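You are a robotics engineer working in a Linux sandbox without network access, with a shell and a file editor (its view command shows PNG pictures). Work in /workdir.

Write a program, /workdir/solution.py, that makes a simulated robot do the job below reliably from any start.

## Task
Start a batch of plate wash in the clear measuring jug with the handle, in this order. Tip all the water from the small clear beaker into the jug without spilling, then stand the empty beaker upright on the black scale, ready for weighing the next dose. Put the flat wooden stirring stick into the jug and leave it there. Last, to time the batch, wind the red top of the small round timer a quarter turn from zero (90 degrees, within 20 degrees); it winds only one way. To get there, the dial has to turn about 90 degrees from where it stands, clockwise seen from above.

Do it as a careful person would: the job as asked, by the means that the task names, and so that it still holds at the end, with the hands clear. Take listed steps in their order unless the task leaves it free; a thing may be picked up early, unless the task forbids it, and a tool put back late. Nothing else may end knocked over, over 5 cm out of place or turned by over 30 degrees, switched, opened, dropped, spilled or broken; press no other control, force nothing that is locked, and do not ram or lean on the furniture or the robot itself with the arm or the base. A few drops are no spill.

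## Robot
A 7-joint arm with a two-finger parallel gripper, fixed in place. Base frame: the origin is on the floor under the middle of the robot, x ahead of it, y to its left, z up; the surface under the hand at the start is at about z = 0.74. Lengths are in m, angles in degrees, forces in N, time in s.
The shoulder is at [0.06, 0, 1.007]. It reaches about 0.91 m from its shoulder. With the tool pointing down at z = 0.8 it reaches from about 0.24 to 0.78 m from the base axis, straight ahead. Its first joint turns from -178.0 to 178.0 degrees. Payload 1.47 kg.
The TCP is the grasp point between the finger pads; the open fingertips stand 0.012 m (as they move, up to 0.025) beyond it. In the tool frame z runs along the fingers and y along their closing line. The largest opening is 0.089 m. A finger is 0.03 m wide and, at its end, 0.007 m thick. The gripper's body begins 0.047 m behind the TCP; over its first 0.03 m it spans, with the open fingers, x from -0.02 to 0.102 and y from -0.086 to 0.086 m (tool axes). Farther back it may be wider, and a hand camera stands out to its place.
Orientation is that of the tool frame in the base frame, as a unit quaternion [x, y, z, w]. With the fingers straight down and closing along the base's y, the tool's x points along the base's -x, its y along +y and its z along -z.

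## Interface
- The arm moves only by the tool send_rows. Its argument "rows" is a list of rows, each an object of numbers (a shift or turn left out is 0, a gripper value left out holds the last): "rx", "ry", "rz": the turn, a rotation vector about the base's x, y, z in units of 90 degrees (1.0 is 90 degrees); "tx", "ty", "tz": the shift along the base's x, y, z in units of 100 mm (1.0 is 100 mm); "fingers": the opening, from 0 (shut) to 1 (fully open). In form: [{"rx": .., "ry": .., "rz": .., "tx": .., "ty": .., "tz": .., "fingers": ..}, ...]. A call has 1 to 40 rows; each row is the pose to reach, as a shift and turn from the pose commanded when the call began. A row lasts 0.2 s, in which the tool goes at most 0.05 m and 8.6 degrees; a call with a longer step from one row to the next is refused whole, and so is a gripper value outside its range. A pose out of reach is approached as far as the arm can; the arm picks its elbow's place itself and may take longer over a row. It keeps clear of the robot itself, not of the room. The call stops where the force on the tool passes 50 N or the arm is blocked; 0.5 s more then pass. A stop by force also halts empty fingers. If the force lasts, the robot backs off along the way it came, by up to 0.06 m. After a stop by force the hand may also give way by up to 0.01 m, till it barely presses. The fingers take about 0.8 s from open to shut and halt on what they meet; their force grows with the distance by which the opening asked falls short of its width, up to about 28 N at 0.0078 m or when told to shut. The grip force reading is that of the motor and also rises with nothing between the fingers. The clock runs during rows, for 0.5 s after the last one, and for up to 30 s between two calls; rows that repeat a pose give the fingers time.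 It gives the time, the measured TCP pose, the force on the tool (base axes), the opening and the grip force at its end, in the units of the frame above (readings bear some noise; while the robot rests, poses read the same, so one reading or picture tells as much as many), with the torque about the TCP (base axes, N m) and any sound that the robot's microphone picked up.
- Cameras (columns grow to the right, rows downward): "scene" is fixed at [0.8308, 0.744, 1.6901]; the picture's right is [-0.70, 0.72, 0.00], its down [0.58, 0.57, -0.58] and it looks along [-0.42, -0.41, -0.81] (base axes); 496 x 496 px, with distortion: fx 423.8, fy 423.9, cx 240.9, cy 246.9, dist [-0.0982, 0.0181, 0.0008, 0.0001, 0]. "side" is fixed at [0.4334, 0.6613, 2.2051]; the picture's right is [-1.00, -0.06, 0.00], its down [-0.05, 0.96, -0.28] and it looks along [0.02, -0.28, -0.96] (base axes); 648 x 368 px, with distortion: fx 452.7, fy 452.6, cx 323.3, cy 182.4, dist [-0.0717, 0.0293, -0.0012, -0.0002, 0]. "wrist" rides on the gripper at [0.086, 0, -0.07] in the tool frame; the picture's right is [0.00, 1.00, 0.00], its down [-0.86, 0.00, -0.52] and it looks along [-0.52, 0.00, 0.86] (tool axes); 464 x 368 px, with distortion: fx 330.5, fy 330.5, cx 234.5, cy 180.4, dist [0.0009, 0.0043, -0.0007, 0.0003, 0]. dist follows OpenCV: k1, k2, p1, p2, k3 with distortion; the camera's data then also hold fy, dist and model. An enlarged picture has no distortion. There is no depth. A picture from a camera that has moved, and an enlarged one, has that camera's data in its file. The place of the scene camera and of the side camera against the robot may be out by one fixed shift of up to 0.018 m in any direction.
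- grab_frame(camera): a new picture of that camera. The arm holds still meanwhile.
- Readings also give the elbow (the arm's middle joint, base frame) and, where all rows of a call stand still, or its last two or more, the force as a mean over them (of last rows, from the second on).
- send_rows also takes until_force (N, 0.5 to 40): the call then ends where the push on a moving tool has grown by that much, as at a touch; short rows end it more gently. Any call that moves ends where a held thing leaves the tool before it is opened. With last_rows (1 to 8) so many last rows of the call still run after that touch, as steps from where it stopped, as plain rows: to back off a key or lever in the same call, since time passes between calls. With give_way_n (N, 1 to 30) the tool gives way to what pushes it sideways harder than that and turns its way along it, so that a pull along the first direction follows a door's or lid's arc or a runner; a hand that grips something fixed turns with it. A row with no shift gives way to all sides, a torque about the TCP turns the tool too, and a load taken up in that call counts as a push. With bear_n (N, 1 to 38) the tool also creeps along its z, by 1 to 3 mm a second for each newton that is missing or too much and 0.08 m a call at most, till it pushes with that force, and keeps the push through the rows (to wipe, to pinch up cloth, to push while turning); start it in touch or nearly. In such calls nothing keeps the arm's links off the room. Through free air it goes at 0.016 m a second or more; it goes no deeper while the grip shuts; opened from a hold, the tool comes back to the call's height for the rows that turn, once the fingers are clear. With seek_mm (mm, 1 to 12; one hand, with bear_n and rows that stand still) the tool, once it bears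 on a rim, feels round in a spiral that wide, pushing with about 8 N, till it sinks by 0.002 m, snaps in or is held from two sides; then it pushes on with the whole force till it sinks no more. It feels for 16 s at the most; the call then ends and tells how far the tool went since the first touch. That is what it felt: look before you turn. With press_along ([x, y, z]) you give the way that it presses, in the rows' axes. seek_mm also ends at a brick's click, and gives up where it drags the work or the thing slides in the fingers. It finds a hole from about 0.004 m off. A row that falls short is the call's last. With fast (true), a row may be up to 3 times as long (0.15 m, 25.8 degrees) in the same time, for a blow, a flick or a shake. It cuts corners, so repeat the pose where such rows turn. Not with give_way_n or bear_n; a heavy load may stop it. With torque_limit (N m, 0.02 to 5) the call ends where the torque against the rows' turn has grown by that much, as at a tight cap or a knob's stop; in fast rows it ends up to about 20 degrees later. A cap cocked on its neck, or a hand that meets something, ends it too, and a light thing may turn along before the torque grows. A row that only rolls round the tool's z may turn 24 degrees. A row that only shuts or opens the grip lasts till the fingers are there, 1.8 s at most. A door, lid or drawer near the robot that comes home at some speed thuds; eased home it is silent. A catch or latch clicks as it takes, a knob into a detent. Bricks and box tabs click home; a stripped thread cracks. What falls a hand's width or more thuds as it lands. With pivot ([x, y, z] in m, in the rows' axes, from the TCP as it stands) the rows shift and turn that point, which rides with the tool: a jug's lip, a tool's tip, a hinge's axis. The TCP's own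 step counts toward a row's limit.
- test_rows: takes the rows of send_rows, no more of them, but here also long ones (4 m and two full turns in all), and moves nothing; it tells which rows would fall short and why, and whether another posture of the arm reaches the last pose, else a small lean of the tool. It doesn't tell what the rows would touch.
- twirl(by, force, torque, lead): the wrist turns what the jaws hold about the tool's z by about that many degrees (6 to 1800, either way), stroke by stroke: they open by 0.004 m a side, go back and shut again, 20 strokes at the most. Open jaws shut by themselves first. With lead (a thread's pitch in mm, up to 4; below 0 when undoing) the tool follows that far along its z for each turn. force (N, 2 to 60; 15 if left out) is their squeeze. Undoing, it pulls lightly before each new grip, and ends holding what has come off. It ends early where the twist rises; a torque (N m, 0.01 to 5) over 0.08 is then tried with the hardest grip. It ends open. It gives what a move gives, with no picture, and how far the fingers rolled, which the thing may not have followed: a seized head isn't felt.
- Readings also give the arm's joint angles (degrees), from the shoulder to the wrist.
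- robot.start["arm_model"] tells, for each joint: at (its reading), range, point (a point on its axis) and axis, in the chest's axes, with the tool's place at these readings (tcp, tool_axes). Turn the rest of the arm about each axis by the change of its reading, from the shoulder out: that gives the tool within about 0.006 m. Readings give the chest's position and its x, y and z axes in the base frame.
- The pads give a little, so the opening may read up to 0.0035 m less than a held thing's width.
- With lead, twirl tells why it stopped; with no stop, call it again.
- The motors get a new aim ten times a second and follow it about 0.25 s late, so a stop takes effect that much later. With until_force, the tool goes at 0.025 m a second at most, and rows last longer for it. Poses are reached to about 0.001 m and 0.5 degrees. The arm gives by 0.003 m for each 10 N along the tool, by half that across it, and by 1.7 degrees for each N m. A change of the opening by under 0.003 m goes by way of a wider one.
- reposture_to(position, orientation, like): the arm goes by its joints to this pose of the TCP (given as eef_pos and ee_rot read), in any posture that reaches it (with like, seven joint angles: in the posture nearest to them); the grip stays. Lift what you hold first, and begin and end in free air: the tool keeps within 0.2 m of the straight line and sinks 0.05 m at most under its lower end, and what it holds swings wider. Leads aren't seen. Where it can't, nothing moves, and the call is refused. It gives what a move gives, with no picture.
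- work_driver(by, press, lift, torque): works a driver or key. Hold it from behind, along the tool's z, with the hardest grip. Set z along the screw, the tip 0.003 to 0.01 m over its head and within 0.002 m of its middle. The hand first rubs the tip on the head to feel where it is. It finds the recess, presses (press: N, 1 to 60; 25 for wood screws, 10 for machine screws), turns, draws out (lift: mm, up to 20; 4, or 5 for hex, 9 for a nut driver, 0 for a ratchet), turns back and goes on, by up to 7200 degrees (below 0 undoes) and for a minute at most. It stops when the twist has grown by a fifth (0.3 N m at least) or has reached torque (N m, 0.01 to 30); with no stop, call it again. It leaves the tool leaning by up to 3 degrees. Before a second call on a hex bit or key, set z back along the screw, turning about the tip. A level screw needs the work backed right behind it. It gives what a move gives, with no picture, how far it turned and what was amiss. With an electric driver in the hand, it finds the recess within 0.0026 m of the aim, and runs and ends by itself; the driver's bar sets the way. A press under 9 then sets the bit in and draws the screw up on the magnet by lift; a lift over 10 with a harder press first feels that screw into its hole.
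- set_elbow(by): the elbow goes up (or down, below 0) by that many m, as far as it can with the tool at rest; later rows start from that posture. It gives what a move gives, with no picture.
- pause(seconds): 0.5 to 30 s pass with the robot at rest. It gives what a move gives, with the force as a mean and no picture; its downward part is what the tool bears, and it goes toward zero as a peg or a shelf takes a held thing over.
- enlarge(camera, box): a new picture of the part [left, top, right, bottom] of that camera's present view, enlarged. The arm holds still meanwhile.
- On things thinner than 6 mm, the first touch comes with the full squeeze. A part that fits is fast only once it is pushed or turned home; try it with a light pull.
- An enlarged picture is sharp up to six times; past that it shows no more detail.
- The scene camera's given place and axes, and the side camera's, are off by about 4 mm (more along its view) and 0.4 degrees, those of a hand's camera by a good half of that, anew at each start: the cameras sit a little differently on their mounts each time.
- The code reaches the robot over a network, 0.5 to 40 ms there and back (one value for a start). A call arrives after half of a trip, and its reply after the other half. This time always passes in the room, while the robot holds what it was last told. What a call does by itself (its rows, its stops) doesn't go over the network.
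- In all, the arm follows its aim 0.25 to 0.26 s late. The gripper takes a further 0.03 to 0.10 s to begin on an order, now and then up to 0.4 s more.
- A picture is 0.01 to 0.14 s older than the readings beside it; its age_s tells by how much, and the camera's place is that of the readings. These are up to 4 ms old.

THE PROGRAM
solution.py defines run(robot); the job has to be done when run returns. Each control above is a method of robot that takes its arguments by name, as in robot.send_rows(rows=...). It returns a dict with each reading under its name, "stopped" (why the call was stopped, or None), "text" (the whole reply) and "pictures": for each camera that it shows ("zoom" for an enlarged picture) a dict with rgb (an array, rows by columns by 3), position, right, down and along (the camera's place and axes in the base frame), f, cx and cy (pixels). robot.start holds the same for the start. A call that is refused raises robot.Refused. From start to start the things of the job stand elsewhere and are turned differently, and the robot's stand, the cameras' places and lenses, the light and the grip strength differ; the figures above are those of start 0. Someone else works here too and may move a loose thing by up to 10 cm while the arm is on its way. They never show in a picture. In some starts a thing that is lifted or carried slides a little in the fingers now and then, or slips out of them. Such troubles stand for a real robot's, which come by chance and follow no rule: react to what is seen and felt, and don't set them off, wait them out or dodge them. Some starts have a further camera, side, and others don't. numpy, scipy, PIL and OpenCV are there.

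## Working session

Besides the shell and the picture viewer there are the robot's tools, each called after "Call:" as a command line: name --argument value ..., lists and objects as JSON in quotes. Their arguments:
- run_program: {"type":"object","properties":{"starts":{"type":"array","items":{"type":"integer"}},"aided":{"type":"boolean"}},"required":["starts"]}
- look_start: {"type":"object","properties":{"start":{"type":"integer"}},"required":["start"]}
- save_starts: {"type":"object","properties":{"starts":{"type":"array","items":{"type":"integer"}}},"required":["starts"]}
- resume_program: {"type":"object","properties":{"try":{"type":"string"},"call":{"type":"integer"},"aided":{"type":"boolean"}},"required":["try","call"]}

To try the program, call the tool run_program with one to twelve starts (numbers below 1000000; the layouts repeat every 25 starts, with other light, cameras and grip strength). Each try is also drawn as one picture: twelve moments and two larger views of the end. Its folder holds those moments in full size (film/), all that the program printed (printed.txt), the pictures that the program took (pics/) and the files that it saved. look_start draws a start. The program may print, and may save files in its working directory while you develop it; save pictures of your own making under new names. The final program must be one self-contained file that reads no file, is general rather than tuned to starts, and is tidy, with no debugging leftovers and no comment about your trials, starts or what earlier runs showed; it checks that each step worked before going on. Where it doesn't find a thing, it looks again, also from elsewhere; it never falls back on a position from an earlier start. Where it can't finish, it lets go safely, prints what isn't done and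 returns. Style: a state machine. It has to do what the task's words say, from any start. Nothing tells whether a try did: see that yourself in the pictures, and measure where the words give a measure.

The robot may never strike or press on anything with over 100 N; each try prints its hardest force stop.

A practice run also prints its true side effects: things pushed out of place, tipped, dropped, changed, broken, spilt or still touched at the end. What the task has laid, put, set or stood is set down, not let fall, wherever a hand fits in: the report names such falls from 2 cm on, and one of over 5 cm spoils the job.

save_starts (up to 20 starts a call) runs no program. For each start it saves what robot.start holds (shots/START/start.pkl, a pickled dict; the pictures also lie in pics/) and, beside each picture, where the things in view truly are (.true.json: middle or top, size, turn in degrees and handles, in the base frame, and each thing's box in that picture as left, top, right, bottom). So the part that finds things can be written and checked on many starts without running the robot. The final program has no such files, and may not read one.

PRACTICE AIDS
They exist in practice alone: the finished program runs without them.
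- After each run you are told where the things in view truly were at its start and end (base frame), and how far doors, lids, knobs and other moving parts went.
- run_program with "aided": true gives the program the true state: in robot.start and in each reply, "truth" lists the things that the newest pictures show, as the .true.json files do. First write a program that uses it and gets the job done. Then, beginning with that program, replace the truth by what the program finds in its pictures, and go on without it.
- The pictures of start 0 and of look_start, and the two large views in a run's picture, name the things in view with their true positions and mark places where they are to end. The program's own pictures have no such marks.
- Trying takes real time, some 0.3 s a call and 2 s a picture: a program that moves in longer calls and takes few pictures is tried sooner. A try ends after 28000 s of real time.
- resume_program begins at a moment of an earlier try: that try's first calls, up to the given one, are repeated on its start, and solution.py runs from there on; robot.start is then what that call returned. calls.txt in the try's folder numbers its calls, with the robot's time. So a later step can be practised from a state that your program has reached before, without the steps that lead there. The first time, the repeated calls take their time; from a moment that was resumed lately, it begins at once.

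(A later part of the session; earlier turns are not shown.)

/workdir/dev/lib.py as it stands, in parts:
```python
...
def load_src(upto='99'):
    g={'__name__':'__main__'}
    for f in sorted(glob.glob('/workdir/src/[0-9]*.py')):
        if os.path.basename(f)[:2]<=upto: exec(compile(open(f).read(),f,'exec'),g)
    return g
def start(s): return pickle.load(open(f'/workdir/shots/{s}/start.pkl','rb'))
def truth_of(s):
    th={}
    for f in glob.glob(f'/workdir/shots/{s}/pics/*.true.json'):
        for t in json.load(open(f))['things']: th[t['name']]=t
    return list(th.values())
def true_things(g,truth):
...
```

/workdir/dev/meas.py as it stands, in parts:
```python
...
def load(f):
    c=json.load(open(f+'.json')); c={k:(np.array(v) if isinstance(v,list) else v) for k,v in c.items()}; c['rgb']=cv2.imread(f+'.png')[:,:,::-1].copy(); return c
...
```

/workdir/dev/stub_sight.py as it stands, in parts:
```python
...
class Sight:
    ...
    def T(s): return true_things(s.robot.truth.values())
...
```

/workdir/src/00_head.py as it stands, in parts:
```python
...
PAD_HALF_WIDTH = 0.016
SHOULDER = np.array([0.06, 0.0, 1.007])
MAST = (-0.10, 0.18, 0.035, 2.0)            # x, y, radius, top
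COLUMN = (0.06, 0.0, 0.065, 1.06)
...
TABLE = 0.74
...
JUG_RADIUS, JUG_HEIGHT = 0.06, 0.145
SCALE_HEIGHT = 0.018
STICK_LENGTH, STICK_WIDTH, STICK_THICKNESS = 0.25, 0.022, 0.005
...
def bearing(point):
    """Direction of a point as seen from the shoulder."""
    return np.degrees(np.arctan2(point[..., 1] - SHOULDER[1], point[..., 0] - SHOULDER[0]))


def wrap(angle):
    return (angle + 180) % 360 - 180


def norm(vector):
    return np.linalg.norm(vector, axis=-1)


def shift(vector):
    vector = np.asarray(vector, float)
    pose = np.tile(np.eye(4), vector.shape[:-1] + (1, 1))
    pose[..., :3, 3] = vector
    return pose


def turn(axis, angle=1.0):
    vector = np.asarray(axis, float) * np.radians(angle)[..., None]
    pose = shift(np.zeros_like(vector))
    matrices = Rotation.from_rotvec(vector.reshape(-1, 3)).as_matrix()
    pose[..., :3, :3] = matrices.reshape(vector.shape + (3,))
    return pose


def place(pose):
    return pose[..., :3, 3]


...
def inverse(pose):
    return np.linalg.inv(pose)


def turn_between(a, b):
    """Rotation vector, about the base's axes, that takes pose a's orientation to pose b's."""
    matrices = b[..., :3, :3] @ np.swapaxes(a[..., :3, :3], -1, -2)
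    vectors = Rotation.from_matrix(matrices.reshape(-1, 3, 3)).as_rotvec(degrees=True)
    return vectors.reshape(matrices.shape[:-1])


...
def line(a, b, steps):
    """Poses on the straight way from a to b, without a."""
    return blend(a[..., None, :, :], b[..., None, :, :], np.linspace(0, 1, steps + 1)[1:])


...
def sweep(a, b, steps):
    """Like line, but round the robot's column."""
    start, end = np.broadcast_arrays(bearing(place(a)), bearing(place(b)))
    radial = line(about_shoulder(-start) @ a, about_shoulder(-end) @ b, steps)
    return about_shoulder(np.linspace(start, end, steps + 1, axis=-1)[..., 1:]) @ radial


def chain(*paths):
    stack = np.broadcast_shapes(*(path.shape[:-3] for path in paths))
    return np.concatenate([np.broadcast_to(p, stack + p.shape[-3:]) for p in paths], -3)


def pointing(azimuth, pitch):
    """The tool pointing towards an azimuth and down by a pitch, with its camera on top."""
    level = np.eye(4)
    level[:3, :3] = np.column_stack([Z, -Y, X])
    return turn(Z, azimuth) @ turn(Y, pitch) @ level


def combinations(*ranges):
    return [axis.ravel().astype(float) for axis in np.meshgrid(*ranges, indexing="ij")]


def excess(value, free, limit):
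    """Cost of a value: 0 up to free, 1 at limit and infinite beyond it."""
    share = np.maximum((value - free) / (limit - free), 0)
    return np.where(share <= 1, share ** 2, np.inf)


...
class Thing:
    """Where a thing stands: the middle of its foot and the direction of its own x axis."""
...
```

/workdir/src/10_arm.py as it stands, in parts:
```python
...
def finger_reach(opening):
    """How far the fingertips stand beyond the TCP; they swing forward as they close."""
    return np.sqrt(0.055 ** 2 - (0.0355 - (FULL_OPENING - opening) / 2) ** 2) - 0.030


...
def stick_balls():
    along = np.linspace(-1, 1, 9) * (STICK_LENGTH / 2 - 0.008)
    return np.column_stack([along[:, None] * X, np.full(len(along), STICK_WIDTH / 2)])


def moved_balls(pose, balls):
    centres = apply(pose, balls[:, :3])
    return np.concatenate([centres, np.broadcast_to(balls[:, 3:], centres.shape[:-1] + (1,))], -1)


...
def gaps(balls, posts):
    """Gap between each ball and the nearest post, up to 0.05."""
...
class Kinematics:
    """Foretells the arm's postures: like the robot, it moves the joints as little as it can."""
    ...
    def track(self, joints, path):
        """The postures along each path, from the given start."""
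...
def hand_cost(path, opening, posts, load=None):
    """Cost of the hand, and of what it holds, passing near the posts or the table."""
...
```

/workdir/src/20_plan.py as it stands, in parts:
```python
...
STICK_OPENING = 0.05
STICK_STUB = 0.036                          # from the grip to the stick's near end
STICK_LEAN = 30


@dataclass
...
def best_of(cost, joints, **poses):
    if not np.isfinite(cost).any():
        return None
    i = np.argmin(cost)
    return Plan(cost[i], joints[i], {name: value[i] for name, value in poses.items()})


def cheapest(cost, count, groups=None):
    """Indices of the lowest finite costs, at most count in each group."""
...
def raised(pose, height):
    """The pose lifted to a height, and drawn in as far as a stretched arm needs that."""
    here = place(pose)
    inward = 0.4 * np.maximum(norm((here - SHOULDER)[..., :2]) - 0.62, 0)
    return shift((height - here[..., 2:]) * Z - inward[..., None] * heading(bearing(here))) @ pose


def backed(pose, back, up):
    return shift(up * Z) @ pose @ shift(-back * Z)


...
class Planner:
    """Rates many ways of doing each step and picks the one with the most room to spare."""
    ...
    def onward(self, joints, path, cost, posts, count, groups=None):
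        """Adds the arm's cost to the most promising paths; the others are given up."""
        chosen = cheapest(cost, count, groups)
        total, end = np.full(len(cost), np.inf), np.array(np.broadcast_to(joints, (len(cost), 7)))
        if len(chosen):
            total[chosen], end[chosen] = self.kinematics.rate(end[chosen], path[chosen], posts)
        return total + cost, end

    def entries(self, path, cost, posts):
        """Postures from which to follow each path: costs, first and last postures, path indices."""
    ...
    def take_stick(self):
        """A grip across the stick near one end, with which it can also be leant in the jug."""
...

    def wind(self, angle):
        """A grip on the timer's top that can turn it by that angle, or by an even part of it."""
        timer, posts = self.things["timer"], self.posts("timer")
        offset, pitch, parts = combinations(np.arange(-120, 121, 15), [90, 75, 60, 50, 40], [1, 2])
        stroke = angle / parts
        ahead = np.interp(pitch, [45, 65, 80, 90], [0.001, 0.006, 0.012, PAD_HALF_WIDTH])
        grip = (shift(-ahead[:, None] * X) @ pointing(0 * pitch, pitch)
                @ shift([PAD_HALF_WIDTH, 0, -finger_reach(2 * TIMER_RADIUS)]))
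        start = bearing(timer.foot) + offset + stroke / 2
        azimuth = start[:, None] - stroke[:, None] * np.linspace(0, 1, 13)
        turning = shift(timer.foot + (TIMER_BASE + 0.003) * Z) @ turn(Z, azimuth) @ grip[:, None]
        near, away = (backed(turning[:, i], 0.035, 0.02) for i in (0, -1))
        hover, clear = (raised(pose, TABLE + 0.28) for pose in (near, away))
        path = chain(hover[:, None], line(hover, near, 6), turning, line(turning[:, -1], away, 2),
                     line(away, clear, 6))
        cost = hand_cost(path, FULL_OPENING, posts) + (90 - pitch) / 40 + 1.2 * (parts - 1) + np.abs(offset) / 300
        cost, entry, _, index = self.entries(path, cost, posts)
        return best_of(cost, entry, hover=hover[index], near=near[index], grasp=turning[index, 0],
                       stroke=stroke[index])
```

```bash
cd /workdir && cat dev/stub_sight.py dev/job0.py dev/lib.py dev/mont.py dev/show.py dev/plan_test.py
```

```text
import pickle
def true_things(truth):
    out={}
    for t in truth:
        n=t['name']
        if n=='lab beaker': p=np.array(t['centre'])+.002*heading(t['yaw']); p[2]=t['foot_top_z'][0]; out['beaker']=Thing(p,t['yaw'])
        if n=='measuring jug': p=np.array(t['centre'])-.0125*heading(t['yaw']); p[2]=.74; out['jug']=Thing(p,t['yaw'])
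        if n=='bench scale pan': p=np.array(t['top']); p[2]=.74; out['scale']=Thing(p,t['yaw']+90)
        if n=='stirring stick': p=np.array(t['centre']); p[2]=t['foot_top_z'][0]; out['stick']=Thing(p,t['yaw'])
        if n=='dial': p=np.array(t['centre']); p[2]=.74; out['timer']=Thing(p,0.)
        if n=='plate cleaner bottle': p=np.array(t['centre']); p[2]=.74; out['bottle']=Thing(p,0.)
    return out
class Spy:
    """logs calls; remembers truth"""
    def __init__(s,robot):
        s.r=robot; s.start=robot.start; s.Refused=robot.Refused; s.truth={t['name']:t for t in robot.start.get('truth',[])}; s.last=robot.start; s.n=0; s.shots=[]; s.tag='start'
        s.keep(robot.start)
    def keep(s,r):
        for cam,p in r.get('pictures',{}).items():
            p=dict(p); p['rgb']=cv2.imencode('.png',p['rgb'])[1]
            s.shots.append(dict(tag=s.tag,cam=cam,n=s.n,pic=p,truth=dict(s.truth),reading={k:v for k,v in s.last.items() if k not in('pictures','truth','text')}))
    def __getattr__(s,name):
        def f(**k):
            try: r=getattr(s.r,name)(**k)
            except s.Refused as e: print('   REFUSED',name,e); raise
            s.n+=1
            if 'eef_pos' in r:
                s.last=r
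                extra={a:b for a,b in r.items() if a not in('pictures','truth','text','time_s','eef_pos','ee_rot','stopped','contact_force','mean force','wrist_torque','grip_width','gripper_force','joint angles','elbow','chest position','chest axes') and 'joints allow' not in a}
                print('  ',s.n,name[:5],r['time_s'],r['eef_pos'],r.get('mean force',r['contact_force']),r['wrist_torque'],r['grip_width'],np.round(r['joint angles']).astype(int).tolist(),
                      'likeerr %.0f'%np.abs(np.array(k['like'])-r['joint angles']).max() if 'like' in k else '',r['stopped'] or '',extra or '')
            for t in r.get('truth',[]):
                o=s.truth.get(t['name']); key='centre' if 'centre' in t else 'top'
                if o and key in t and norm(np.array(t[key])-o[key])>.004 and norm(np.array(t[key])-s.last['eef_pos'])>(.13 if 'stick' in t['name'] else .06): print('   MOVED',t['name'],o[key],t[key],o.get('yaw'),t.get('yaw'),t.get('tilt'))
                s.truth[t['name']]=t
            if name=='enlarge': r['pictures']['zoom']['of']=k['camera']
            s.keep(r)
            return r
        return f
    def dump(s): pickle.dump(s.shots,open('shots.pkl','wb'))
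class Sight:
    def __init__(s,robot,hand,things): s.robot,s.hand,s.things=robot,hand,things; s.fixed=[c for c in robot.start['pictures'] if c!='wrist']
    def T(s): return true_things(s.robot.truth.values())
    def zoom(s,cam,P,half,c):
        d=np.array(P)-c['position']; z=d@c['along']
        u=c['cx']+c['f']*(d@c['right'])/z; v=c['cy']+c['f']*(d@c['down'])/z; h=half*c['f']/z
        H,W=c['rgb'].shape[:2]; box=[int(max(0,u-h)),int(max(0,v-h)),int(min(W,u+h)),int(min(H,v+h))]
        if box[2]>box[0]+20 and box[3]>box[1]+20: s.robot.enlarge(camera=cam,box=box)
    def survey(s): s.things.update(s.T())
    def measure(s,name,tag=''):
        s.robot.tag='measure %s %s'%(name,tag); s.robot.grab_frame(camera='wrist'); s.things[name]=s.T()[name]; return True
    def has_moved(s,name):
        s.robot.tag='moved '+name
        for cam in s.fixed[:1]: s.zoom(cam,s.things[name].foot+.06*Z,.2,s.robot.start['pictures'][cam])
        return norm(s.T()[name].foot-s.things[name].foot)>.015
    def beaker_grip(s,grip):
        s.robot.tag='held beaker'; s.robot.grab_frame(camera='wrist'); t=s.robot.truth['lab beaker']
        rim=s.hand.pose@inverse(grip); p=s.T()['beaker'].foot+BEAKER_HEIGHT*Z
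        print('   held beaker off',(p-place(rim)).round(4),'tilt',t['tilt'])
        if t['tilt']==0: rim[:3,3]=p
        return inverse(rim)@s.hand.pose
    def stick_grip(s,grip):
        s.robot.tag='held stick'; s.robot.grab_frame(camera='wrist'); t=s.robot.truth['stirring stick']
        st=s.hand.pose@inverse(grip); print('   held stick off',(inverse(st)@np.r_[t['centre'],1]).round(4),'tilt',t['tilt'],np.degrees(np.arcsin(abs(st[2,0]))).round())
        return grip
    def snap(s,tag): s.robot.tag=tag; s.robot.grab_frame(camera='wrist')

class Job:
    def __init__(self, robot):
        self.things = {}
        self.robot=robot
        self.hand = Hand(robot)
        self.sight = Sight(robot, self.hand, self.things)
        self.planner = Planner(self.hand.kinematics, self.things)
        self.load=None

    def inspect(self, name):
        plan = self.planner.view(self.things[name].foot + (0.08 if name in('jug','beaker') else .02) * Z, 0.3, self.hand.joints)
        self.hand.travel(plan.joints, self.planner.posts(*(['stick'] if self.load is not None else [])), self.load)
        self.sight.measure(name,'view')

    def survey(self):
        self.sight.survey()
        for name in ('timer','scale','jug','stick','beaker'): self.inspect(name)
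        return 'take_beaker'

    def close_in(self, name, plan, last=0):
        before=self.things[name]
        self.hand.travel(plan.joints, self.planner.posts())
        for stop in ('near','grasp'):
            self.sight.measure(name,'before '+stop)
            now=self.things[name]
            if norm(now.foot-before.foot)>.015:
                print('moved',name); self.hand.go(plan.poses['hover']); return False
            fix=shift(now.foot-before.foot)
            if stop=='near': self.hand.go(fix@plan.poses[stop])
            else: self.hand.go(shift(last*Z)@fix@plan.poses[stop],until_force=4)
        self.sight.snap('at grasp '+name)
        return True

    def take_beaker(self):
        plan=self.planner.take_beaker(); hand=self.hand
        if not self.close_in('beaker',plan): return 'take_beaker'
        hand.fingers(0); b=self.things['beaker']
        z=hand.pose[:3,2]; az=np.degrees(np.arctan2(z[1],z[0]))
        self.grip=inverse(shift(b.foot+BEAKER_HEIGHT*Z)@turn(Z,az))@hand.pose; self.spout=wrap(b.yaw+180-az)
        self.grip=self.sight.beaker_grip(self.grip)
        hand.go(shift((CARRY_HEIGHT-TABLE)*Z)@hand.aim,speed=.08)
        self.full=hand.weight()
        return 'pour'

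    def pour(self):
        hand=self.hand
        self.grip=self.sight.beaker_grip(self.grip)
        plan=self.planner.pour(hand.joints,hand.aim,self.grip,self.spout); pour=plan.poses['pour']; print('pour cost',plan.cost)
        z=pour[0,:3,2]*[1,1,0]; look=shift(-.125*z/norm(z))@pour[0]
        before=self.things['jug']
        hand.go(sweep(hand.aim,look,16),speed=.1)
        self.sight.measure('jug','holding')
        if norm(self.things['jug'].foot-before.foot)>.01: return 'pour'
        hand.go(pour[0],speed=.1); self.sight.beaker_grip(self.grip)
        hand.go(pour[:6],speed=.06,spin=20)
        if self.sight.has_moved('jug'):
            hand.go(pour[4::-1]); self.sight.measure('jug','x'); return 'pour'
        self.sight.snap('tilted')
        hand.go(pour[5:],spin=9); w=hand.weight(); print('weights',self.full,w)
        hand.go(pour[::-1]); self.grip=self.sight.beaker_grip(self.grip)
        return 'stand'

    def stand(self):
        hand=self.hand
        plan=self.planner.stand(hand.joints,hand.aim,self.grip); before=self.things['scale']; p=plan.poses
        hand.go(sweep(hand.aim,p['above'],16)); self.sight.measure('scale','holding')
        if norm(self.things['scale'].foot-before.foot)>.01: return 'stand'
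        self.sight.beaker_grip(self.grip)
        hand.go(p['low'],shift(.015*Z)@p['down']); self.sight.has_moved('scale'); self.sight.snap('over scale'); print('touch',hand.lower(.03,2), place(hand.pose)-place(p['down']))
        hand.fingers(FULL_OPENING); away=backed(hand.aim,.05,.03); hand.go(away,speed=.06); self.sight.measure('beaker','away'); hand.go(raised(away,TABLE+.26))
        self.inspect('beaker'); self.inspect('jug')
        return 'take_stick'

    def take_stick(self):
        hand=self.hand; self.inspect('stick')
        plan=self.planner.take_stick(); hand.fingers(STICK_OPENING)
        if not self.close_in('stick',plan,.008): return 'take_stick'
        print('touch',hand.lower(.02,3), place(hand.pose)-place(plan.poses['grasp']))
        hand.go(shift(.001*Z)@hand.aim@shift((finger_reach(STICK_OPENING)-finger_reach(STICK_WIDTH))*Z)); hand.fingers(0)
        self.grip=inverse(self.things['stick'].pose)@hand.pose
        if self.grip[0,3]<0: self.grip=turn(Z,180.)@self.grip
        self.sight.stick_grip(self.grip)
        hand.go(shift(.2*Z)@hand.aim,speed=.1); self.sight.stick_grip(self.grip)
        self.load=moved_balls(inverse(self.grip),stick_balls())
        return 'put_stick'

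    def put_stick(self):
        hand=self.hand
        self.inspect('jug')
        plan=self.planner.lean(hand.joints,self.grip); p=plan.poses; print('lean',p['azimuth'],p['roll'])
        hand.travel(plan.joints,self.planner.posts('stick'),self.load); self.sight.stick_grip(self.grip)
        if self.sight.has_moved('jug'): return 'put_stick'
        hand.go(p['inside'],shift(.012*Z)@p['down'],until_force=2); self.sight.stick_grip(self.grip); self.sight.has_moved('jug')
        print('touch',hand.lower(.03,1.5), place(hand.pose)-place(p['down']))
        hand.fingers(STICK_OPENING if abs(np.sin(np.radians(p['roll'])))<.6 else .075); away=backed(hand.aim,.05,.01); hand.go(away,speed=.05); hand.go(raised(away,TABLE+.32)); self.load=None
        del self.things['stick']; self.things['leaning stick']=Thing(self.things['jug'].foot,p['azimuth'])
        hand.fingers(FULL_OPENING); self.inspect('jug'); self.sight.has_moved('jug')
        return 'wind'

    def wind(self):
        hand=self.hand; self.inspect('timer')
        plan=self.planner.wind(93)
        if not self.close_in('timer',plan): return 'wind'
        hand.fingers(0); self.sight.snap('timer gripped'); axis=self.things['timer'].foot; t0=self.robot.truth['dial']['now']
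        hand.lower(.008,9); hand.weight(.5); s=plan.poses['stroke']
        for k in range(2):
            hand.go(shift(axis)@turn(Z,-np.linspace(0,s/2,8))@shift(-axis)@hand.aim,spin=20); print('dial',self.robot.truth['dial']['now'],self.robot.truth.get('timer'))
        self.sight.snap('timer turned'); hand.fingers(FULL_OPENING); self.sight.snap('timer let go')
        away=backed(hand.aim,.035,.02); hand.go(away); self.sight.snap('timer away'); hand.go(raised(away,TABLE+.28))
        return None

def run(robot):
    robot=Spy(robot); job=Job(robot); state='survey'
    try:
        for k in range(20):
            print('STATE',state); state=getattr(job,state)()
            if not state: break
    except Trouble as e: print('TROUBLE',e); robot.tag='trouble'; robot.grab_frame(camera='wrist'); robot.grab_frame(camera='scene'); r=robot.pause(seconds=1); print(robot.truth['lab beaker'],robot.truth['stirring stick'])
    finally: robot.dump(); print('.'*1500)
import glob, json, pickle, time, sys, os
import numpy as np
def load_src(upto='99'):
    g={'__name__':'__main__'}
    for f in sorted(glob.glob('/workdir/src/[0-9]*.py')):
        if os.path.basename(f)[:2]<=upto: exec(compile(open(f).read(),f,'exec'),g)
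    return g
def start(s): return pickle.load(open(f'/workdir/shots/{s}/start.pkl','rb'))
def truth_of(s):
    th={}
    for f in glob.glob(f'/workdir/shots/{s}/pics/*.true.json'):
        for t in json.load(open(f))['things']: th[t['name']]=t
    return list(th.values())
def true_things(g,truth):
    out={}; H=g['heading']; Th=g['Thing']
    for t in truth:
        n=t['name']
        if n=='lab beaker': p=np.array(t['centre'])+.002*H(t['yaw']); p[2]=t['foot_top_z'][0]; out['beaker']=Th(p,t['yaw'])
        if n=='measuring jug': p=np.array(t['centre'])-.0115*H(t['yaw']); p[2]=.74; out['jug']=Th(p,t['yaw'])
        if n=='bench scale pan': p=np.array(t['top']); p[2]=.74; out['scale']=Th(p,t['yaw']+90)
        if n=='stirring stick': p=np.array(t['centre']); p[2]=t['foot_top_z'][0]; out['stick']=Th(p,t['yaw'])
        if n=='dial': p=np.array(t['centre']); p[2]=.74; out['timer']=Th(p,0.)
        if n=='plate cleaner bottle': p=np.array(t['centre']); p[2]=.74; out['bottle']=Th(p,0.)
    return out
import pickle, sys, numpy as np, cv2
def mont(ims, cols, labels=None):
    h=max(i.shape[0] for i in ims); w=max(i.shape[1] for i in ims)
    rows=(len(ims)+cols-1)//cols
    out=np.zeros((rows*h,cols*w,3),np.uint8)
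    for k,i in enumerate(ims):
        r,c=divmod(k,cols); out[r*h:r*h+i.shape[0],c*w:c*w+i.shape[1]]=i
        if labels: cv2.putText(out,str(labels[k]),(c*w+4,r*h+18),0,0.6,(255,255,0),2)
    return out
def save(p,im): cv2.imwrite(p,im[:,:,::-1])
if __name__=='__main__':
    cam=sys.argv[1]; ss=range(int(sys.argv[2]),int(sys.argv[3]))
    ims=[pickle.load(open(f'shots/{s}/start.pkl','rb'))['pictures'][cam]['rgb'] for s in ss]
    save(sys.argv[4],mont(ims,4,list(ss)))
import sys,glob,cv2,os
sys.path.insert(0,'dev')
from mont import *
# show.py out cols scale files...
out,cols,sc=sys.argv[1],int(sys.argv[2]),float(sys.argv[3])
fs=sys.argv[4:]
ims=[cv2.resize(cv2.imread(f)[:,:,::-1],None,fx=sc,fy=sc,interpolation=cv2.INTER_AREA if sc<1 else cv2.INTER_CUBIC) for f in fs]
save(out,mont(ims,cols,[os.path.basename(f)[:-4] for f in fs]))
import sys; sys.path.insert(0,'dev')
from lib import *
g=load_src('20'); globals().update({k:v for k,v in g.items() if k!='__name__'})
np.set_printoptions(precision=0,suppress=True)
def azp(T): z=T[:3,2]; return '%4.0f/%3.0f'%(wrap(np.degrees(np.arctan2(z[1],z[0]))-bearing(place(T))),-np.degrees(np.arcsin(np.clip(z[2],-1,1))))
for s in map(int,sys.argv[1:]):
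    st=start(s); K=Kinematics(st); th=true_things(g,truth_of(s)); P=Planner(K,th); t0=time.time()
    p=P.take_beaker(); t1=time.time(); o='%2d '%s
    if p is None: o+='NO BEAKER'
    else:
        G=p.poses['grasp']; L=shift((CARRY_HEIGHT-TABLE)*Z)@G
        q=K.track(p.joints,chain(line(p.poses['hover'],G,10),line(G,L,10)))[0][-1]
        az=np.degrees(np.arctan2(G[1,2],G[0,2])); grip=inverse(shift(th['beaker'].foot+BEAKER_HEIGHT*Z)@turn(Z,az))@G
        sp=wrap(th['beaker'].yaw+180-az); pp=P.pour(q,L,grip,sp)
        o+='B %.1f %s'%(p.cost,azp(G))
        if pp:
            po=pp.poses['pour']; b=po@inverse(grip); d=inverse(b[0])@b[-1]; side=np.degrees(np.arctan2(d[1,2],d[0,2]))
            lip=apply(b,BEAKER_RADIUS*heading(side)[None])[:,0,2]-.885
            ps=P.stand(pp.joints,po[0],grip)
            o+=' P %.1f %s side %3.0f sp %4.0f lip %s S %s'%(pp.cost,azp(po[0]),side,sp,lip[[7,10,14]]*1000,'%.1f %s'%(ps.cost,azp(ps.poses['down'])) if ps else None)
    th['beaker']=Thing(th['scale'].foot+SCALE_HEIGHT*Z); t2=time.time()
    p=P.take_stick(); t3=time.time()
    if p is None: o+=' NO STICK'
    else:
        G=p.poses['grasp']; grip=inverse(th['stick'].pose)@G
        if grip[0,3]<0: grip=turn(Z,180.)@grip
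        l=P.lean(p.joints,grip); o+=' | K %.1f %s flip %d L %.1f u %4.0f roll %3.0f %s'%(p.cost,azp(G),grip[0,0]<0,l.cost,wrap(l.poses['azimuth']-bearing(th['jug'].foot)),l.poses['roll'],azp(l.poses['down']))
        th['leaning stick']=Thing(th['jug'].foot,l.poses['azimuth'])
    del th['stick']; p=P.wind(93)
    o+=' | W '+('%.1f %s %.0f'%(p.cost,azp(p.poses['grasp']),p.poses['stroke']) if p else 'NONE')
    print(o,'t %.0f %.0f'%(t1-t0,t3-t2),flush=True)
```

```bash
cd /workdir && cut -c1-230 runs/007_start17/printed.txt | head -90; ls runs/007_start17 runs/007_start17/pics | head -60; cat shots/17/pics/000_scene.true.json | python3 -c "import json,sys; d=json.load(sys.stdin); [print(t) for t in d['things']]"
```

```text
STATE survey
   1 repos 2.3 [0.5433, 0.2507, 1.1461] [0.3, 0.4, -0.1] [0.0, 0.02, -0.02] 0.0888 [42, 2, -12, 90, -7, 73, -69] likeerr 2  
   2 repos 4.3 [0.7865, 0.2717, 0.9568] [-0.1, -0.2, 0.3] [0.01, -0.07, 0.02] 0.0888 [21, 45, 0, 64, 0, 43, 0] likeerr 0  
   4 repos 5.5 [0.7105, 0.4394, 0.9586] [-0.2, 1.0, -0.3] [-0.02, -0.01, 0.0] 0.0888 [34, 48, 0, 59, 0, 45, 0] likeerr 0  
   6 repos 6.8 [0.4831, 0.6593, 1.0173] [0.0, 0.1, -0.4] [-0.02, -0.05, -0.02] 0.0888 [56, 47, 2, 51, -2, 54, 1] likeerr 2  
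   8 repos 9.6 [0.1934, 0.3882, 0.9579] [0.0, 0.5, 0.4] [0.0, 0.04, 0.0] 0.0888 [80, -15, 4, 138, -33, 55, 96] likeerr 4  
   10 repos 12.5 [0.5443, 0.2797, 1.0187] [-0.5, 0.2, 0.4] [0.01, 0.02, 0.0] 0.0888 [37, -2, -7, 122, 0, 32, 0] likeerr 7  
STATE take_beaker
   12 repos 20.8 [0.5604, 0.3377, 1.0001] [0.9, -0.3, -0.1] [-0.03, 0.01, -0.03] 0.0888 [54, 42, 0, 66, -54, 100, 118] likeerr 0  
   14 send_ 22.7 [0.5591, 0.337, 0.8582] [0.3, 0.5, -0.5] [-0.03, -0.02, 0.01] 0.0888 [54, 52, 0, 72, -52, 90, 130]   
   16 send_ 25.7 [0.577, 0.3076, 0.8086] [0.7, 1.0, -0.6] [-0.01, -0.02, 0.02] 0.0888 [51, 54, -2, 76, -54, 84, 133]   
   18 send_ 27.4 [0.5772, 0.3075, 0.8087] [0.06, -0.14, 0.15] [-0.02, 0.02, 0.02] 0.0708 [51, 54, -2, 76, -54, 84, 133]   
   held beaker off [ 0.    -0.001  0.   ] tilt 0
   20 send_ 30.8 [0.5775, 0.3076, 0.988] [-0.2, -0.6, -2.6] [-0.02, 0.03, -0.01] 0.0708 [53, 39, -3, 73, -53, 95, 119]   
   21 pause 33.3 [0.5775, 0.3076, 0.9877] [-0.14, -0.06, -2.07] [0.04, 0.01, -0.01] 0.0708 [53, 39, -3, 73, -53, 95, 119]   
STATE pour
   held beaker off [-0.0003  0.0009  0.    ] tilt 0
pour cost 0.801577938027321
   23 send_ 39.2 [0.3467, 0.653, 0.9884] [0.0, 0.4, -1.7] [-0.01, 0.04, 0.02] 0.0703 [64, 28, 13, 94, -85, 45, 106]   
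   25 send_ 41.5 [0.4583, 0.7107, 0.9884] [-0.2, -0.1, -2.3] [0.01, -0.01, -0.01] 0.0703 [59, 48, 13, 65, -79, 40, 90]   
   held beaker off [-0.0041 -0.0016 -0.0137] tilt 4
   27 send_ 44.7 [0.4513, 0.7144, 0.974] [1.0, -0.7, -3.1] [-0.06, -0.04, -0.01] 0.0703 [42, 49, 29, 70, -56, 22, 88]   
   30 send_ 49.9 [0.4619, 0.7076, 0.9513] [-0.3, -0.2, -1.8] [-0.03, -0.03, 0.02] 0.0703 [22, 64, 55, 75, -38, 10, 76]   
   31 send_ 55.0 [0.4829, 0.6943, 0.9509] [0.8, 0.0, -0.9] [0.0, -0.02, 0.01] 0.0703 [11, 90, 84, 74, -29, 13, 63]   
   32 pause 57.6 [0.4827, 0.6944, 0.9507] [0.03, 0.09, -0.93] [-0.03, -0.01, 0.02] 0.0703 [11, 90, 84, 74, -29, 13, 63]   
weights 2.07 0.93
   33 send_ 62.3 [0.4582, 0.7113, 0.9892] [-0.4, -0.5, -0.1] [0.01, 0.0, -0.02] 0.0703 [60, 48, 10, 65, -77, 40, 89]   
   held beaker off [-0.004  -0.0022 -0.0175] tilt 7
STATE stand
   35 send_ 66.0 [0.6743, 0.4151, 0.9888] [0.4, -1.1, -0.5] [0.03, -0.02, 0.03] 0.0703 [31, 30, -1, 91, -96, 8, 101]   
   held beaker off [-0.0042 -0.0014 -0.0181] tilt 7
   38 send_ 68.2 [0.7401, 0.4609, 0.8425] [0.8, 0.3, 0.3] [0.01, 0.0, 0.04] 0.0703 [32, 60, 0, 62, -105, 9, 110]   
   41 send_ 69.5 [0.7397, 0.4606, 0.8425] [-0.2, 0.1, 0.7] [-0.02, -0.03, 0.0] 0.0703 [32, 60, 0, 63, -106, 9, 111]  stopped in row 3: the force on the tool changed by as much as was asked; the commanded pose now lies on the row's
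touch True [6.51868939e-05 2.48193030e-04 1.58000000e-02]
   42 send_ 70.4 [0.7397, 0.4606, 0.8423] [0.09, 0.39, 0.18] [-0.01, 0.03, 0.03] 0.0888 [32, 60, 0, 63, -106, 9, 111]   
   43 send_ 72.5 [0.6992, 0.4435, 0.8974] [0.4, 0.0, 0.8] [-0.02, -0.04, 0.02] 0.0888 [33, 45, -1, 79, -111, 10, 117]   
   45 send_ 74.5 [0.6462, 0.4083, 1.0008] [-1.2, 0.5, -0.4] [-0.01, 0.01, -0.01] 0.0888 [33, 24, -2, 98, -98, 8, 104]   
   46 repos 77.4 [0.7082, 0.4376, 1.0351] [-0.5, 0.6, -0.4] [0.0, -0.02, -0.01] 0.0888 [34, 48, 0, 46, 0, 58, 0] likeerr 0  
   48 repos 78.7 [0.4835, 0.6587, 1.0176] [-0.7, 0.0, 0.9] [0.0, -0.03, -0.02] 0.0888 [57, 47, 1, 50, -1, 54, 1] likeerr 1  
STATE take_stick
   50 repos 81.4 [0.1931, 0.3885, 0.9581] [-0.7, 0.0, -0.6] [0.01, -0.03, 0.04] 0.0888 [80, -15, 3, 138, -33, 54, 96] likeerr 4  
   52 send_ 85.9 [0.193, 0.3887, 0.9576] [-0.17, 0.12, -0.24] [0.0, 0.01, 0.04] 0.05 [80, -15, 3, 138, -33, 54, 96]   
   53 repos 89.3 [0.1967, 0.4726, 0.9999] [0.4, 0.4, -1.3] [0.03, -0.04, 0.05] 0.05 [79, 3, -5, 108, 0, 69, -42] likeerr 5  
   55 send_ 91.5 [0.1962, 0.4729, 0.8235] [0.8, 0.0, -0.1] [-0.03, -0.03, 0.02] 0.05 [76, 16, -2, 122, 1, 42, -43]   
   57 send_ 94.1 [0.1967, 0.4725, 0.7729] [0.2, 0.7, -1.1] [0.01, -0.01, 0.01] 0.05 [78, 22, -4, 124, 2, 34, -44]   
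   59 send_ 96.1 [0.1975, 0.4724, 0.7631] [0.0, -0.3, -0.3] [-0.01, 0.01, 0.01] 0.05 [78, 24, -4, 124, 2, 33, -44]  stopped in row 7: the force on the tool changed by as much as was asked; the commanded pose now lies on the row's 
touch True [ 0.00051503 -0.00059267 -0.00186362]
   60 send_ 97.3 [0.1971, 0.4728, 0.7663] [-0.3, 0.5, -0.3] [0.0, 0.01, -0.03] 0.05 [78, 23, -4, 124, 2, 33, -44]   
   61 send_ 98.4 [0.1971, 0.4727, 0.7662] [0.13, -0.03, 0.28] [0.01, 0.0, 0.01] 0.0223 [78, 23, -4, 124, 2, 33, -44]   
   held stick off [ 0.    -0.     0.003  1.   ] tilt 0 0.0
   63 send_ 101.6 [0.1965, 0.473, 0.9664] [0.4, 0.0, -0.7] [0.01, -0.03, 0.0] 0.0223 [76, 4, -2, 112, 0, 64, -42]   
   held stick off [-6.e-04 -4.e-04  3.e-03  1.e+00] tilt 0 0.0
STATE put_stick
   65 repos 103.7 [0.486, 0.6583, 1.0179] [0.0, 0.5, 0.0] [0.01, 0.03, -0.01] 0.0223 [57, 48, 0, 49, 0, 55, 0] likeerr 1  
lean 117.14416834819724 330.0
   67 repos 106.0 [0.34, 0.474, 1.1713] [0.0, 0.8, -0.4] [0.0, 0.01, 0.02] 0.0223 [54, 0, 6, 90, 0, 70, -24] likeerr 6  
   68 repos 108.3 [0.4629, 0.7525, 1.1228] [1.1, -0.9, -0.4] [0.0, 0.0, 0.0] 0.0 [39, 56, 45, 50, -7, 23, -48] likeerr 1 the held thing left the tool; the commanded pose is now the measured one 
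   MOVED stirring stick [0.337, 0.4, 1.112] [0.498, 0.719, 0.848] 85.0 115.0 55
TROUBLE a move ended early (the held thing left the tool; the commanded pose is now the measured one)
   71 pause 109.9 [0.4627, 0.7526, 1.1226] [0.11, -0.16, -0.15] [0.0, -0.01, -0.01] 0.0 [39, 56, 45, 50, -7, 24, -48]   
{'name': 'lab beaker', 'centre': [0.745, 0.461, 0.805], 'size': [0.075, 0.071, 0.095], 'yaw': 138.0, 'tilt': 0, 'foot_top_z': [0.758, 0.853]} {'name': 'stirring stick', 'centre': [0.498, 0.719, 0.848], 'size': [0.25, 0.022, 0.005]
......................................................................................................................................................................................................................................
runs/007_start17:
calls.txt
film
film.png
pics
printed.txt
shots.pkl
solution.py

runs/007_start17/pics:
000_scene.json
000_scene.png
000_side.json
000_side.png
000_wrist.json
000_wrist.png
003_wrist.json
003_wrist.png
006_wrist.json
006_wrist.png
008_wrist.json
008_wrist.png
010_wrist.json
010_wrist.png
013_wrist.json
013_wrist.png
016_wrist.json
016_wrist.png
018_wrist.json
018_wrist.png
020_wrist.json
020_wrist.png
023_wrist.json
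023_wrist.png
027_wrist.json
027_wrist.png
030_wrist.json
030_wrist.png
032_wrist.json
032_wrist.png
035_zoom.json
035_zoom.png
036_wrist.json
036_wrist.png
044_wrist.json
044_wrist.png
046_wrist.json
046_wrist.png
047_wrist.json
047_wrist.png
050_zoom.json
050_zoom.png
051_wrist.json
051_wrist.png
055_wrist.json
055_wrist.png
059_wrist.json
059_wrist.png
061_wrist.json
061_wrist.png
{'name': 'lab beaker', 'centre': [0.58, 0.3, 0.787], 'size': [0.075, 0.071, 0.095], 'yaw': 59.0, 'tilt': 0, 'foot_top_z': [0.74, 0.835], 'box': [265, 329, 298, 382]}
{'name': 'measuring jug', 'centre': [0.496, 0.696, 0.812], 'size': [0.173, 0.12, 0.145], 'yaw': 172.0, 'tilt': 0, 'foot_top_z': [0.74, 0.885], 'handles': [[0.416, 0.707, 0.82]], 'box': [263, 226, 320, 286]}
{'name': 'bench scale pan', 'top': [0.746, 0.463, 0.758], 'size': [0.146, 0.14], 'yaw': -45.0}
{'name': 'stirring stick', 'centre': [0.236, 0.393, 0.742], 'size': [0.25, 0.022, 0.005], 'yaw': 116.0, 'tilt': 0, 'foot_top_z': [0.74, 0.745], 'box': [158, 287, 171, 347]}
{'name': 'dial', 'centre': [0.827, 0.287, 0.788], 'moves': 'turns', 'axis': [0.0, 0.0, -1.0], 'pivot': [0.827, 0.287, 0.779], 'now': 0.0, 'shut_open': [0.0, 355.0], 'box': [378, 375, 412, 406]}
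```

View /workdir/runs/007_start17/film.png

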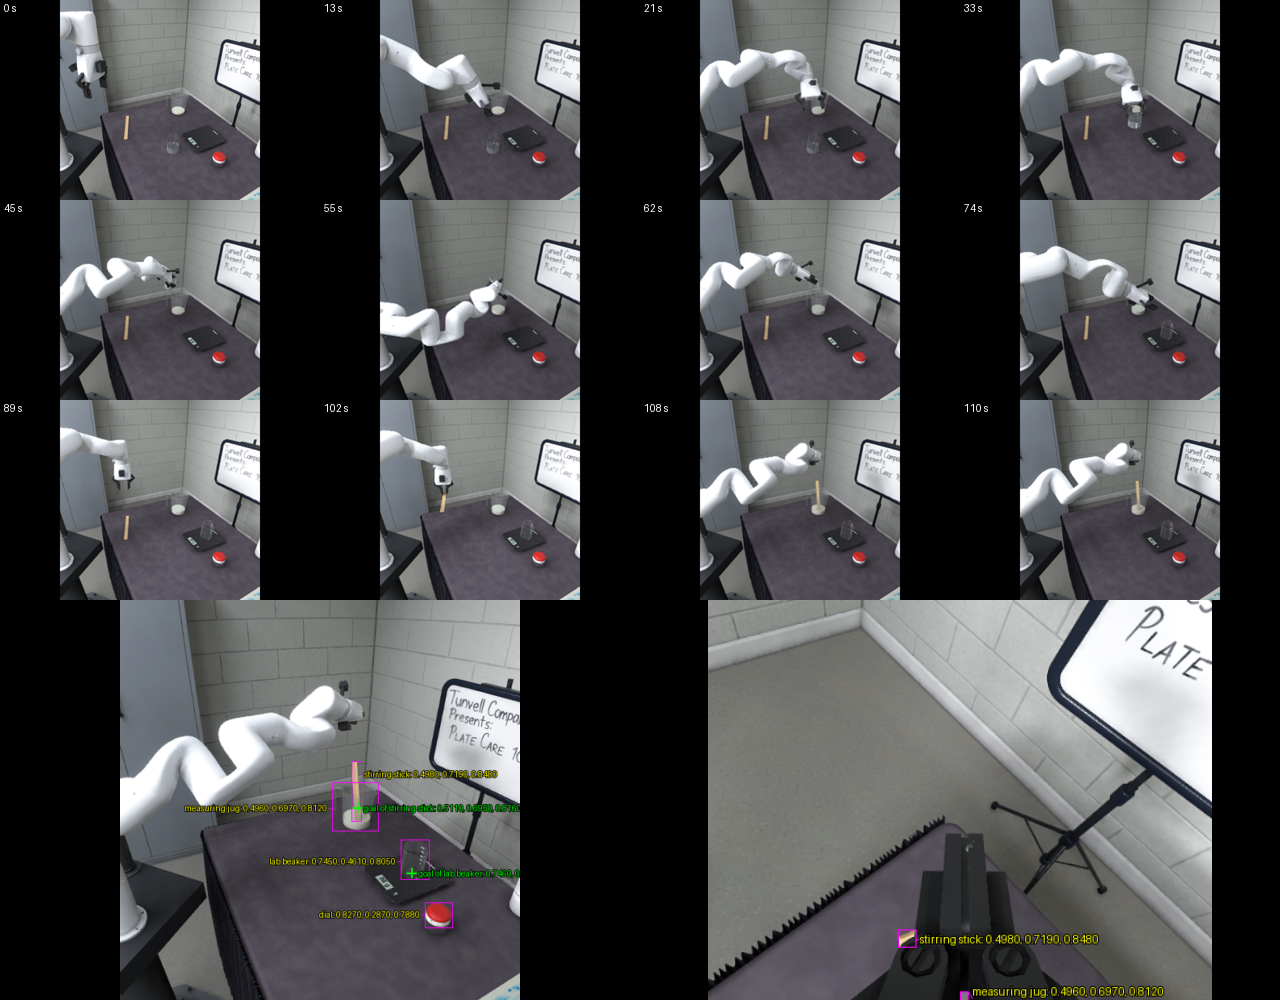

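```bash
cd /workdir && python3 - <<'EOF'
import re
p='src/20_plan.py'; s=open(p).read()
a=s.index('    def take_stick(self):'); b=s.index('    def wind(self, angle):')
new='''    def take_stick(self):
        """A grip across the stick near one end, with which it can also be leant in the jug."""
        stick, posts = self.things["stick"], self.posts("stick")
        end, flip, pitch = combinations([0, 180], [0, 180], [90, 75, 60, 45])
        corner = np.column_stack([PAD_HALF_WIDTH * (pitch < 90), 0 * pitch,
                                  np.full(len(pitch), -finger_reach(STICK_WIDTH))])
        grip = (shift([STICK_LENGTH / 2 - STICK_STUB, 0, 0]) @ pointing(flip, pitch) @ shift(corner))
        grasp = stick.pose @ turn(Z, end) @ grip
        near, lifted = backed(grasp, 0.02, 0.04), shift(STICK_LIFT * Z) @ grasp
        hover = raised(near, TABLE + 0.26)
        path = chain(hover[:, None], line(hover, near, 6), line(near, grasp, 2), line(grasp, lifted, 6))
        cost = hand_cost(path, STICK_OPENING, posts) + (90 - pitch) / 15
        cost, entry, joints, index = self.entries(path, cost, posts)
        kept = cheapest(cost, 2, index)
        kept = kept[cheapest(cost[kept], 14)]
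        if not len(kept):
            return None
        lean_cost, _, which = self.leans(joints[kept], lifted[index[kept]], grip[index[kept]], 60)
        row = kept[which]
        return best_of(cost[row] + lean_cost, entry[row],
                       hover=hover[index[row]], near=near[index[row]], grasp=grasp[index[row]])

    def leans(self, joints, start, grip, count):
        """Ways to lower the stick, its -x end first, into the jug till it nearly rests on the rim."""
        jug, posts = self.things["jug"], self.posts("stick")
        which, azimuth, roll = combinations(range(len(start)), bearing(jug.foot) + np.arange(0, 360, 20),
                                            np.arange(0, 360, 30))
        which = which.astype(int)
        hang = turn(Y, STICK_LEAN - 90.0) @ turn(X, roll) @ shift(STICK_LENGTH / 2 * X) @ grip[which]
        above, inside, down = (shift(jug.foot) @ turn(Z, azimuth) @ shift(tip) @ hang for tip in
                               ([-0.015, 0, JUG_HEIGHT + 0.04], [-0.02, 0, 0.07], [-0.03, 0, 0.005]))
        wrist = place(above) - 0.247 * above[:, :3, 2]
        cost = (excess(norm(wrist - SHOULDER), 0.62, 0.73) / 2 + excess(wrist[:, 2], TABLE + 0.3, TABLE + 0.15)
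                + norm(turn_between(start[which], above)) / 200 + 0.5 * np.abs(np.sin(np.radians(roll)))
                + 0.3 * (np.abs(wrap(azimuth - jug.yaw - 180)) < 35))
        chosen = cheapest(cost, count, which)
        cost, which, roll, azimuth, above, inside, down = (
            value[chosen] for value in (cost, which, roll, azimuth, above, inside, down))
        away = backed(down, 0.05, 0.01)
        carry = sweep(start[which], above, 18)
        tip = place(carry @ inverse(grip[which])[:, None] @ shift(-STICK_LENGTH / 2 * X))
        carry[..., 2, 3] += np.maximum(np.minimum(tip[:, :1, 2], tip[:, -1:, 2]) - tip[..., 2], 0)
        path = chain(carry, line(above, inside, 4), line(inside, down, 3), line(down, away, 2),
                     line(away, raised(away, TABLE + 0.32), 3))
        stick = moved_balls(carry @ inverse(grip[which])[:, None], stick_balls())
        cost += excess(gaps(stick, np.vstack([posts, COLUMN, MAST])).min((-1, -2)), 0.03, 0.01)
        cost += hand_cost(path, STICK_OPENING, posts)
        cost, _ = self.onward(joints[which], path, cost, posts, len(cost))
        return cost, dict(carry=carry, inside=inside, down=down, azimuth=azimuth, roll=roll), which

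    def lean(self, joints, start, grip):
        cost, poses, _ = self.leans(joints[None], start[None], grip[None], 200)
        return best_of(cost, np.tile(joints, (len(cost), 1)), **poses)

'''
s=s[:a]+new+s[b:]
s=s.replace("STICK_LEAN = 30\n","STICK_LEAN = 30\nSTICK_LIFT = JUG_HEIGHT + 0.04\n")
open(p,'w').write(s)
EOF
cat > dev/plan_test2.py <<'EOF'
import sys; sys.path.insert(0,'dev')
from lib import *
g=load_src('20'); globals().update({k:v for k,v in g.items() if k!='__name__'})
np.set_printoptions(precision=0,suppress=True)
def azp(T): z=T[:3,2]; return '%4.0f/%3.0f'%(wrap(np.degrees(np.arctan2(z[1],z[0]))-bearing(place(T))),-np.degrees(np.arcsin(np.clip(z[2],-1,1))))
for s in map(int,sys.argv[1:]):
    st=start(s); K=Kinematics(st); th=true_things(g,truth_of(s)); P=Planner(K,th); o='%2d '%s
    th['beaker']=Thing(th['scale'].foot+SCALE_HEIGHT*Z); t2=time.time()
    p=P.take_stick(); t3=time.time()
    if p is None: o+=' NO STICK'
    else:
        G=p.poses['grasp']; grip=inverse(th['stick'].pose)@G; L=shift(STICK_LIFT*Z)@G
        q=K.track(p.joints,chain(line(p.poses['hover'],G,10),line(G,L,10)))[0][-1]
        if grip[0,3]<0: grip=turn(Z,180.)@grip
        l=P.lean(q,L,grip); o+=' | K %.1f %s flip %d L %.1f u %4.0f roll %3.0f %s turn %.0f dist %.2f'%(p.cost,azp(G),grip[0,0]<0,l.cost,wrap(l.poses['azimuth']-bearing(th['jug'].foot)),l.poses['roll'],azp(l.poses['down']),norm(turn_between(L,l.poses['down'])),norm(th['jug'].foot-th['stick'].foot))
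    print(o,'t %.1f'%(t3-t2),flush=True)
EOF
export OPENBLAS_NUM_THREADS=1; python3 dev/plan_test2.py $(seq 0 24)
```

```text
 0  | K 1.0    6/ 90 flip 1 L 1.0 u  160 roll 270   70/  0 turn 105 dist 0.33 t 1.0
 1  | K 0.4   -2/ 90 flip 0 L 0.4 u    0 roll   0    0/ 30 turn 60 dist 0.29 t 1.6
 2  | K 0.6   39/ 90 flip 0 L 0.6 u   60 roll 330   22/ 26 turn 65 dist 0.39 t 1.6
 3  | K 0.3   43/ 90 flip 0 L 0.3 u   20 roll   0   19/ 30 turn 62 dist 0.37 t 1.7
 4  | K 0.5  -60/ 90 flip 0 L 0.5 u -100 roll   0  -95/ 30 turn 60 dist 0.33 t 1.6
 5  | K 0.3   19/ 90 flip 0 L 0.3 u   40 roll   0   37/ 30 turn 60 dist 0.20 t 1.5
 6  | K 0.8   72/ 90 flip 0 L 0.8 u   60 roll 330   22/ 26 turn 78 dist 0.24 t 1.5
 7  | K 1.0   52/ 90 flip 1 L 1.0 u -140 roll  90  -48/  0 turn 99 dist 0.20 t 1.4
 8  | K 1.0  103/ 90 flip 1 L 1.0 u -140 roll 120  -21/-14 turn 105 dist 0.53 t 1.2
 9  | K 0.3  -61/ 90 flip 0 L 0.3 u  -40 roll   0  -37/ 30 turn 63 dist 0.26 t 1.4
10  | K 1.7  -36/ 75 flip 1 L 0.7 u   20 roll   0   19/ 45 turn 143 dist 0.18 t 0.8
11  | K 0.4   57/ 90 flip 0 L 0.4 u   40 roll   0   37/ 30 turn 69 dist 0.24 t 1.5
12  | K 0.7   18/ 90 flip 0 L 0.7 u  -40 roll  30   -3/ 26 turn 66 dist 0.48 t 1.6
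13  | K 0.3  -20/ 90 flip 0 L 0.3 u  -40 roll   0  -37/ 30 turn 61 dist 0.30 t 1.6
14  | K 0.3  -61/ 90 flip 0 L 0.3 u  -40 roll   0  -37/ 30 turn 60 dist 0.35 t 1.5
15  | K 0.4  -10/ 90 flip 0 L 0.4 u    0 roll   0    0/ 30 turn 60 dist 0.29 t 1.4
16  | K 0.3   15/ 90 flip 0 L 0.3 u   40 roll   0   37/ 30 turn 60 dist 0.27 t 1.5
17  | K 0.9   42/ 90 flip 0 L 0.9 u   80 roll 300   12/ 14 turn 77 dist 0.41 t 1.6
18  | K 0.3   38/ 90 flip 0 L 0.3 u   40 roll   0   37/ 30 turn 63 dist 0.34 t 1.5
19  | K 1.1  -62/ 90 flip 1 L 1.1 u  120 roll 270   26/  0 turn 122 dist 0.45 t 0.9
20  | K 0.5  -95/ 90 flip 0 L 0.5 u  -40 roll   0  -37/ 30 turn 90 dist 0.17 t 1.3
21  | K 1.0  -77/ 90 flip 0 L 1.0 u  -60 roll  60    8/ 14 turn 96 dist 0.41 t 1.5
22  | K 0.6   27/ 90 flip 0 L 0.6 u   40 roll 330    3/ 26 turn 64 dist 0.34 t 1.5
23  | K 0.3  -11/ 90 flip 0 L 0.3 u  -20 roll   0  -18/ 30 turn 60 dist 0.22 t 1.3
24  | K 1.0   -5/ 90 flip 1 L 1.0 u -180 roll 270   92/  0 turn 97 dist 0.15 t 1.3
```

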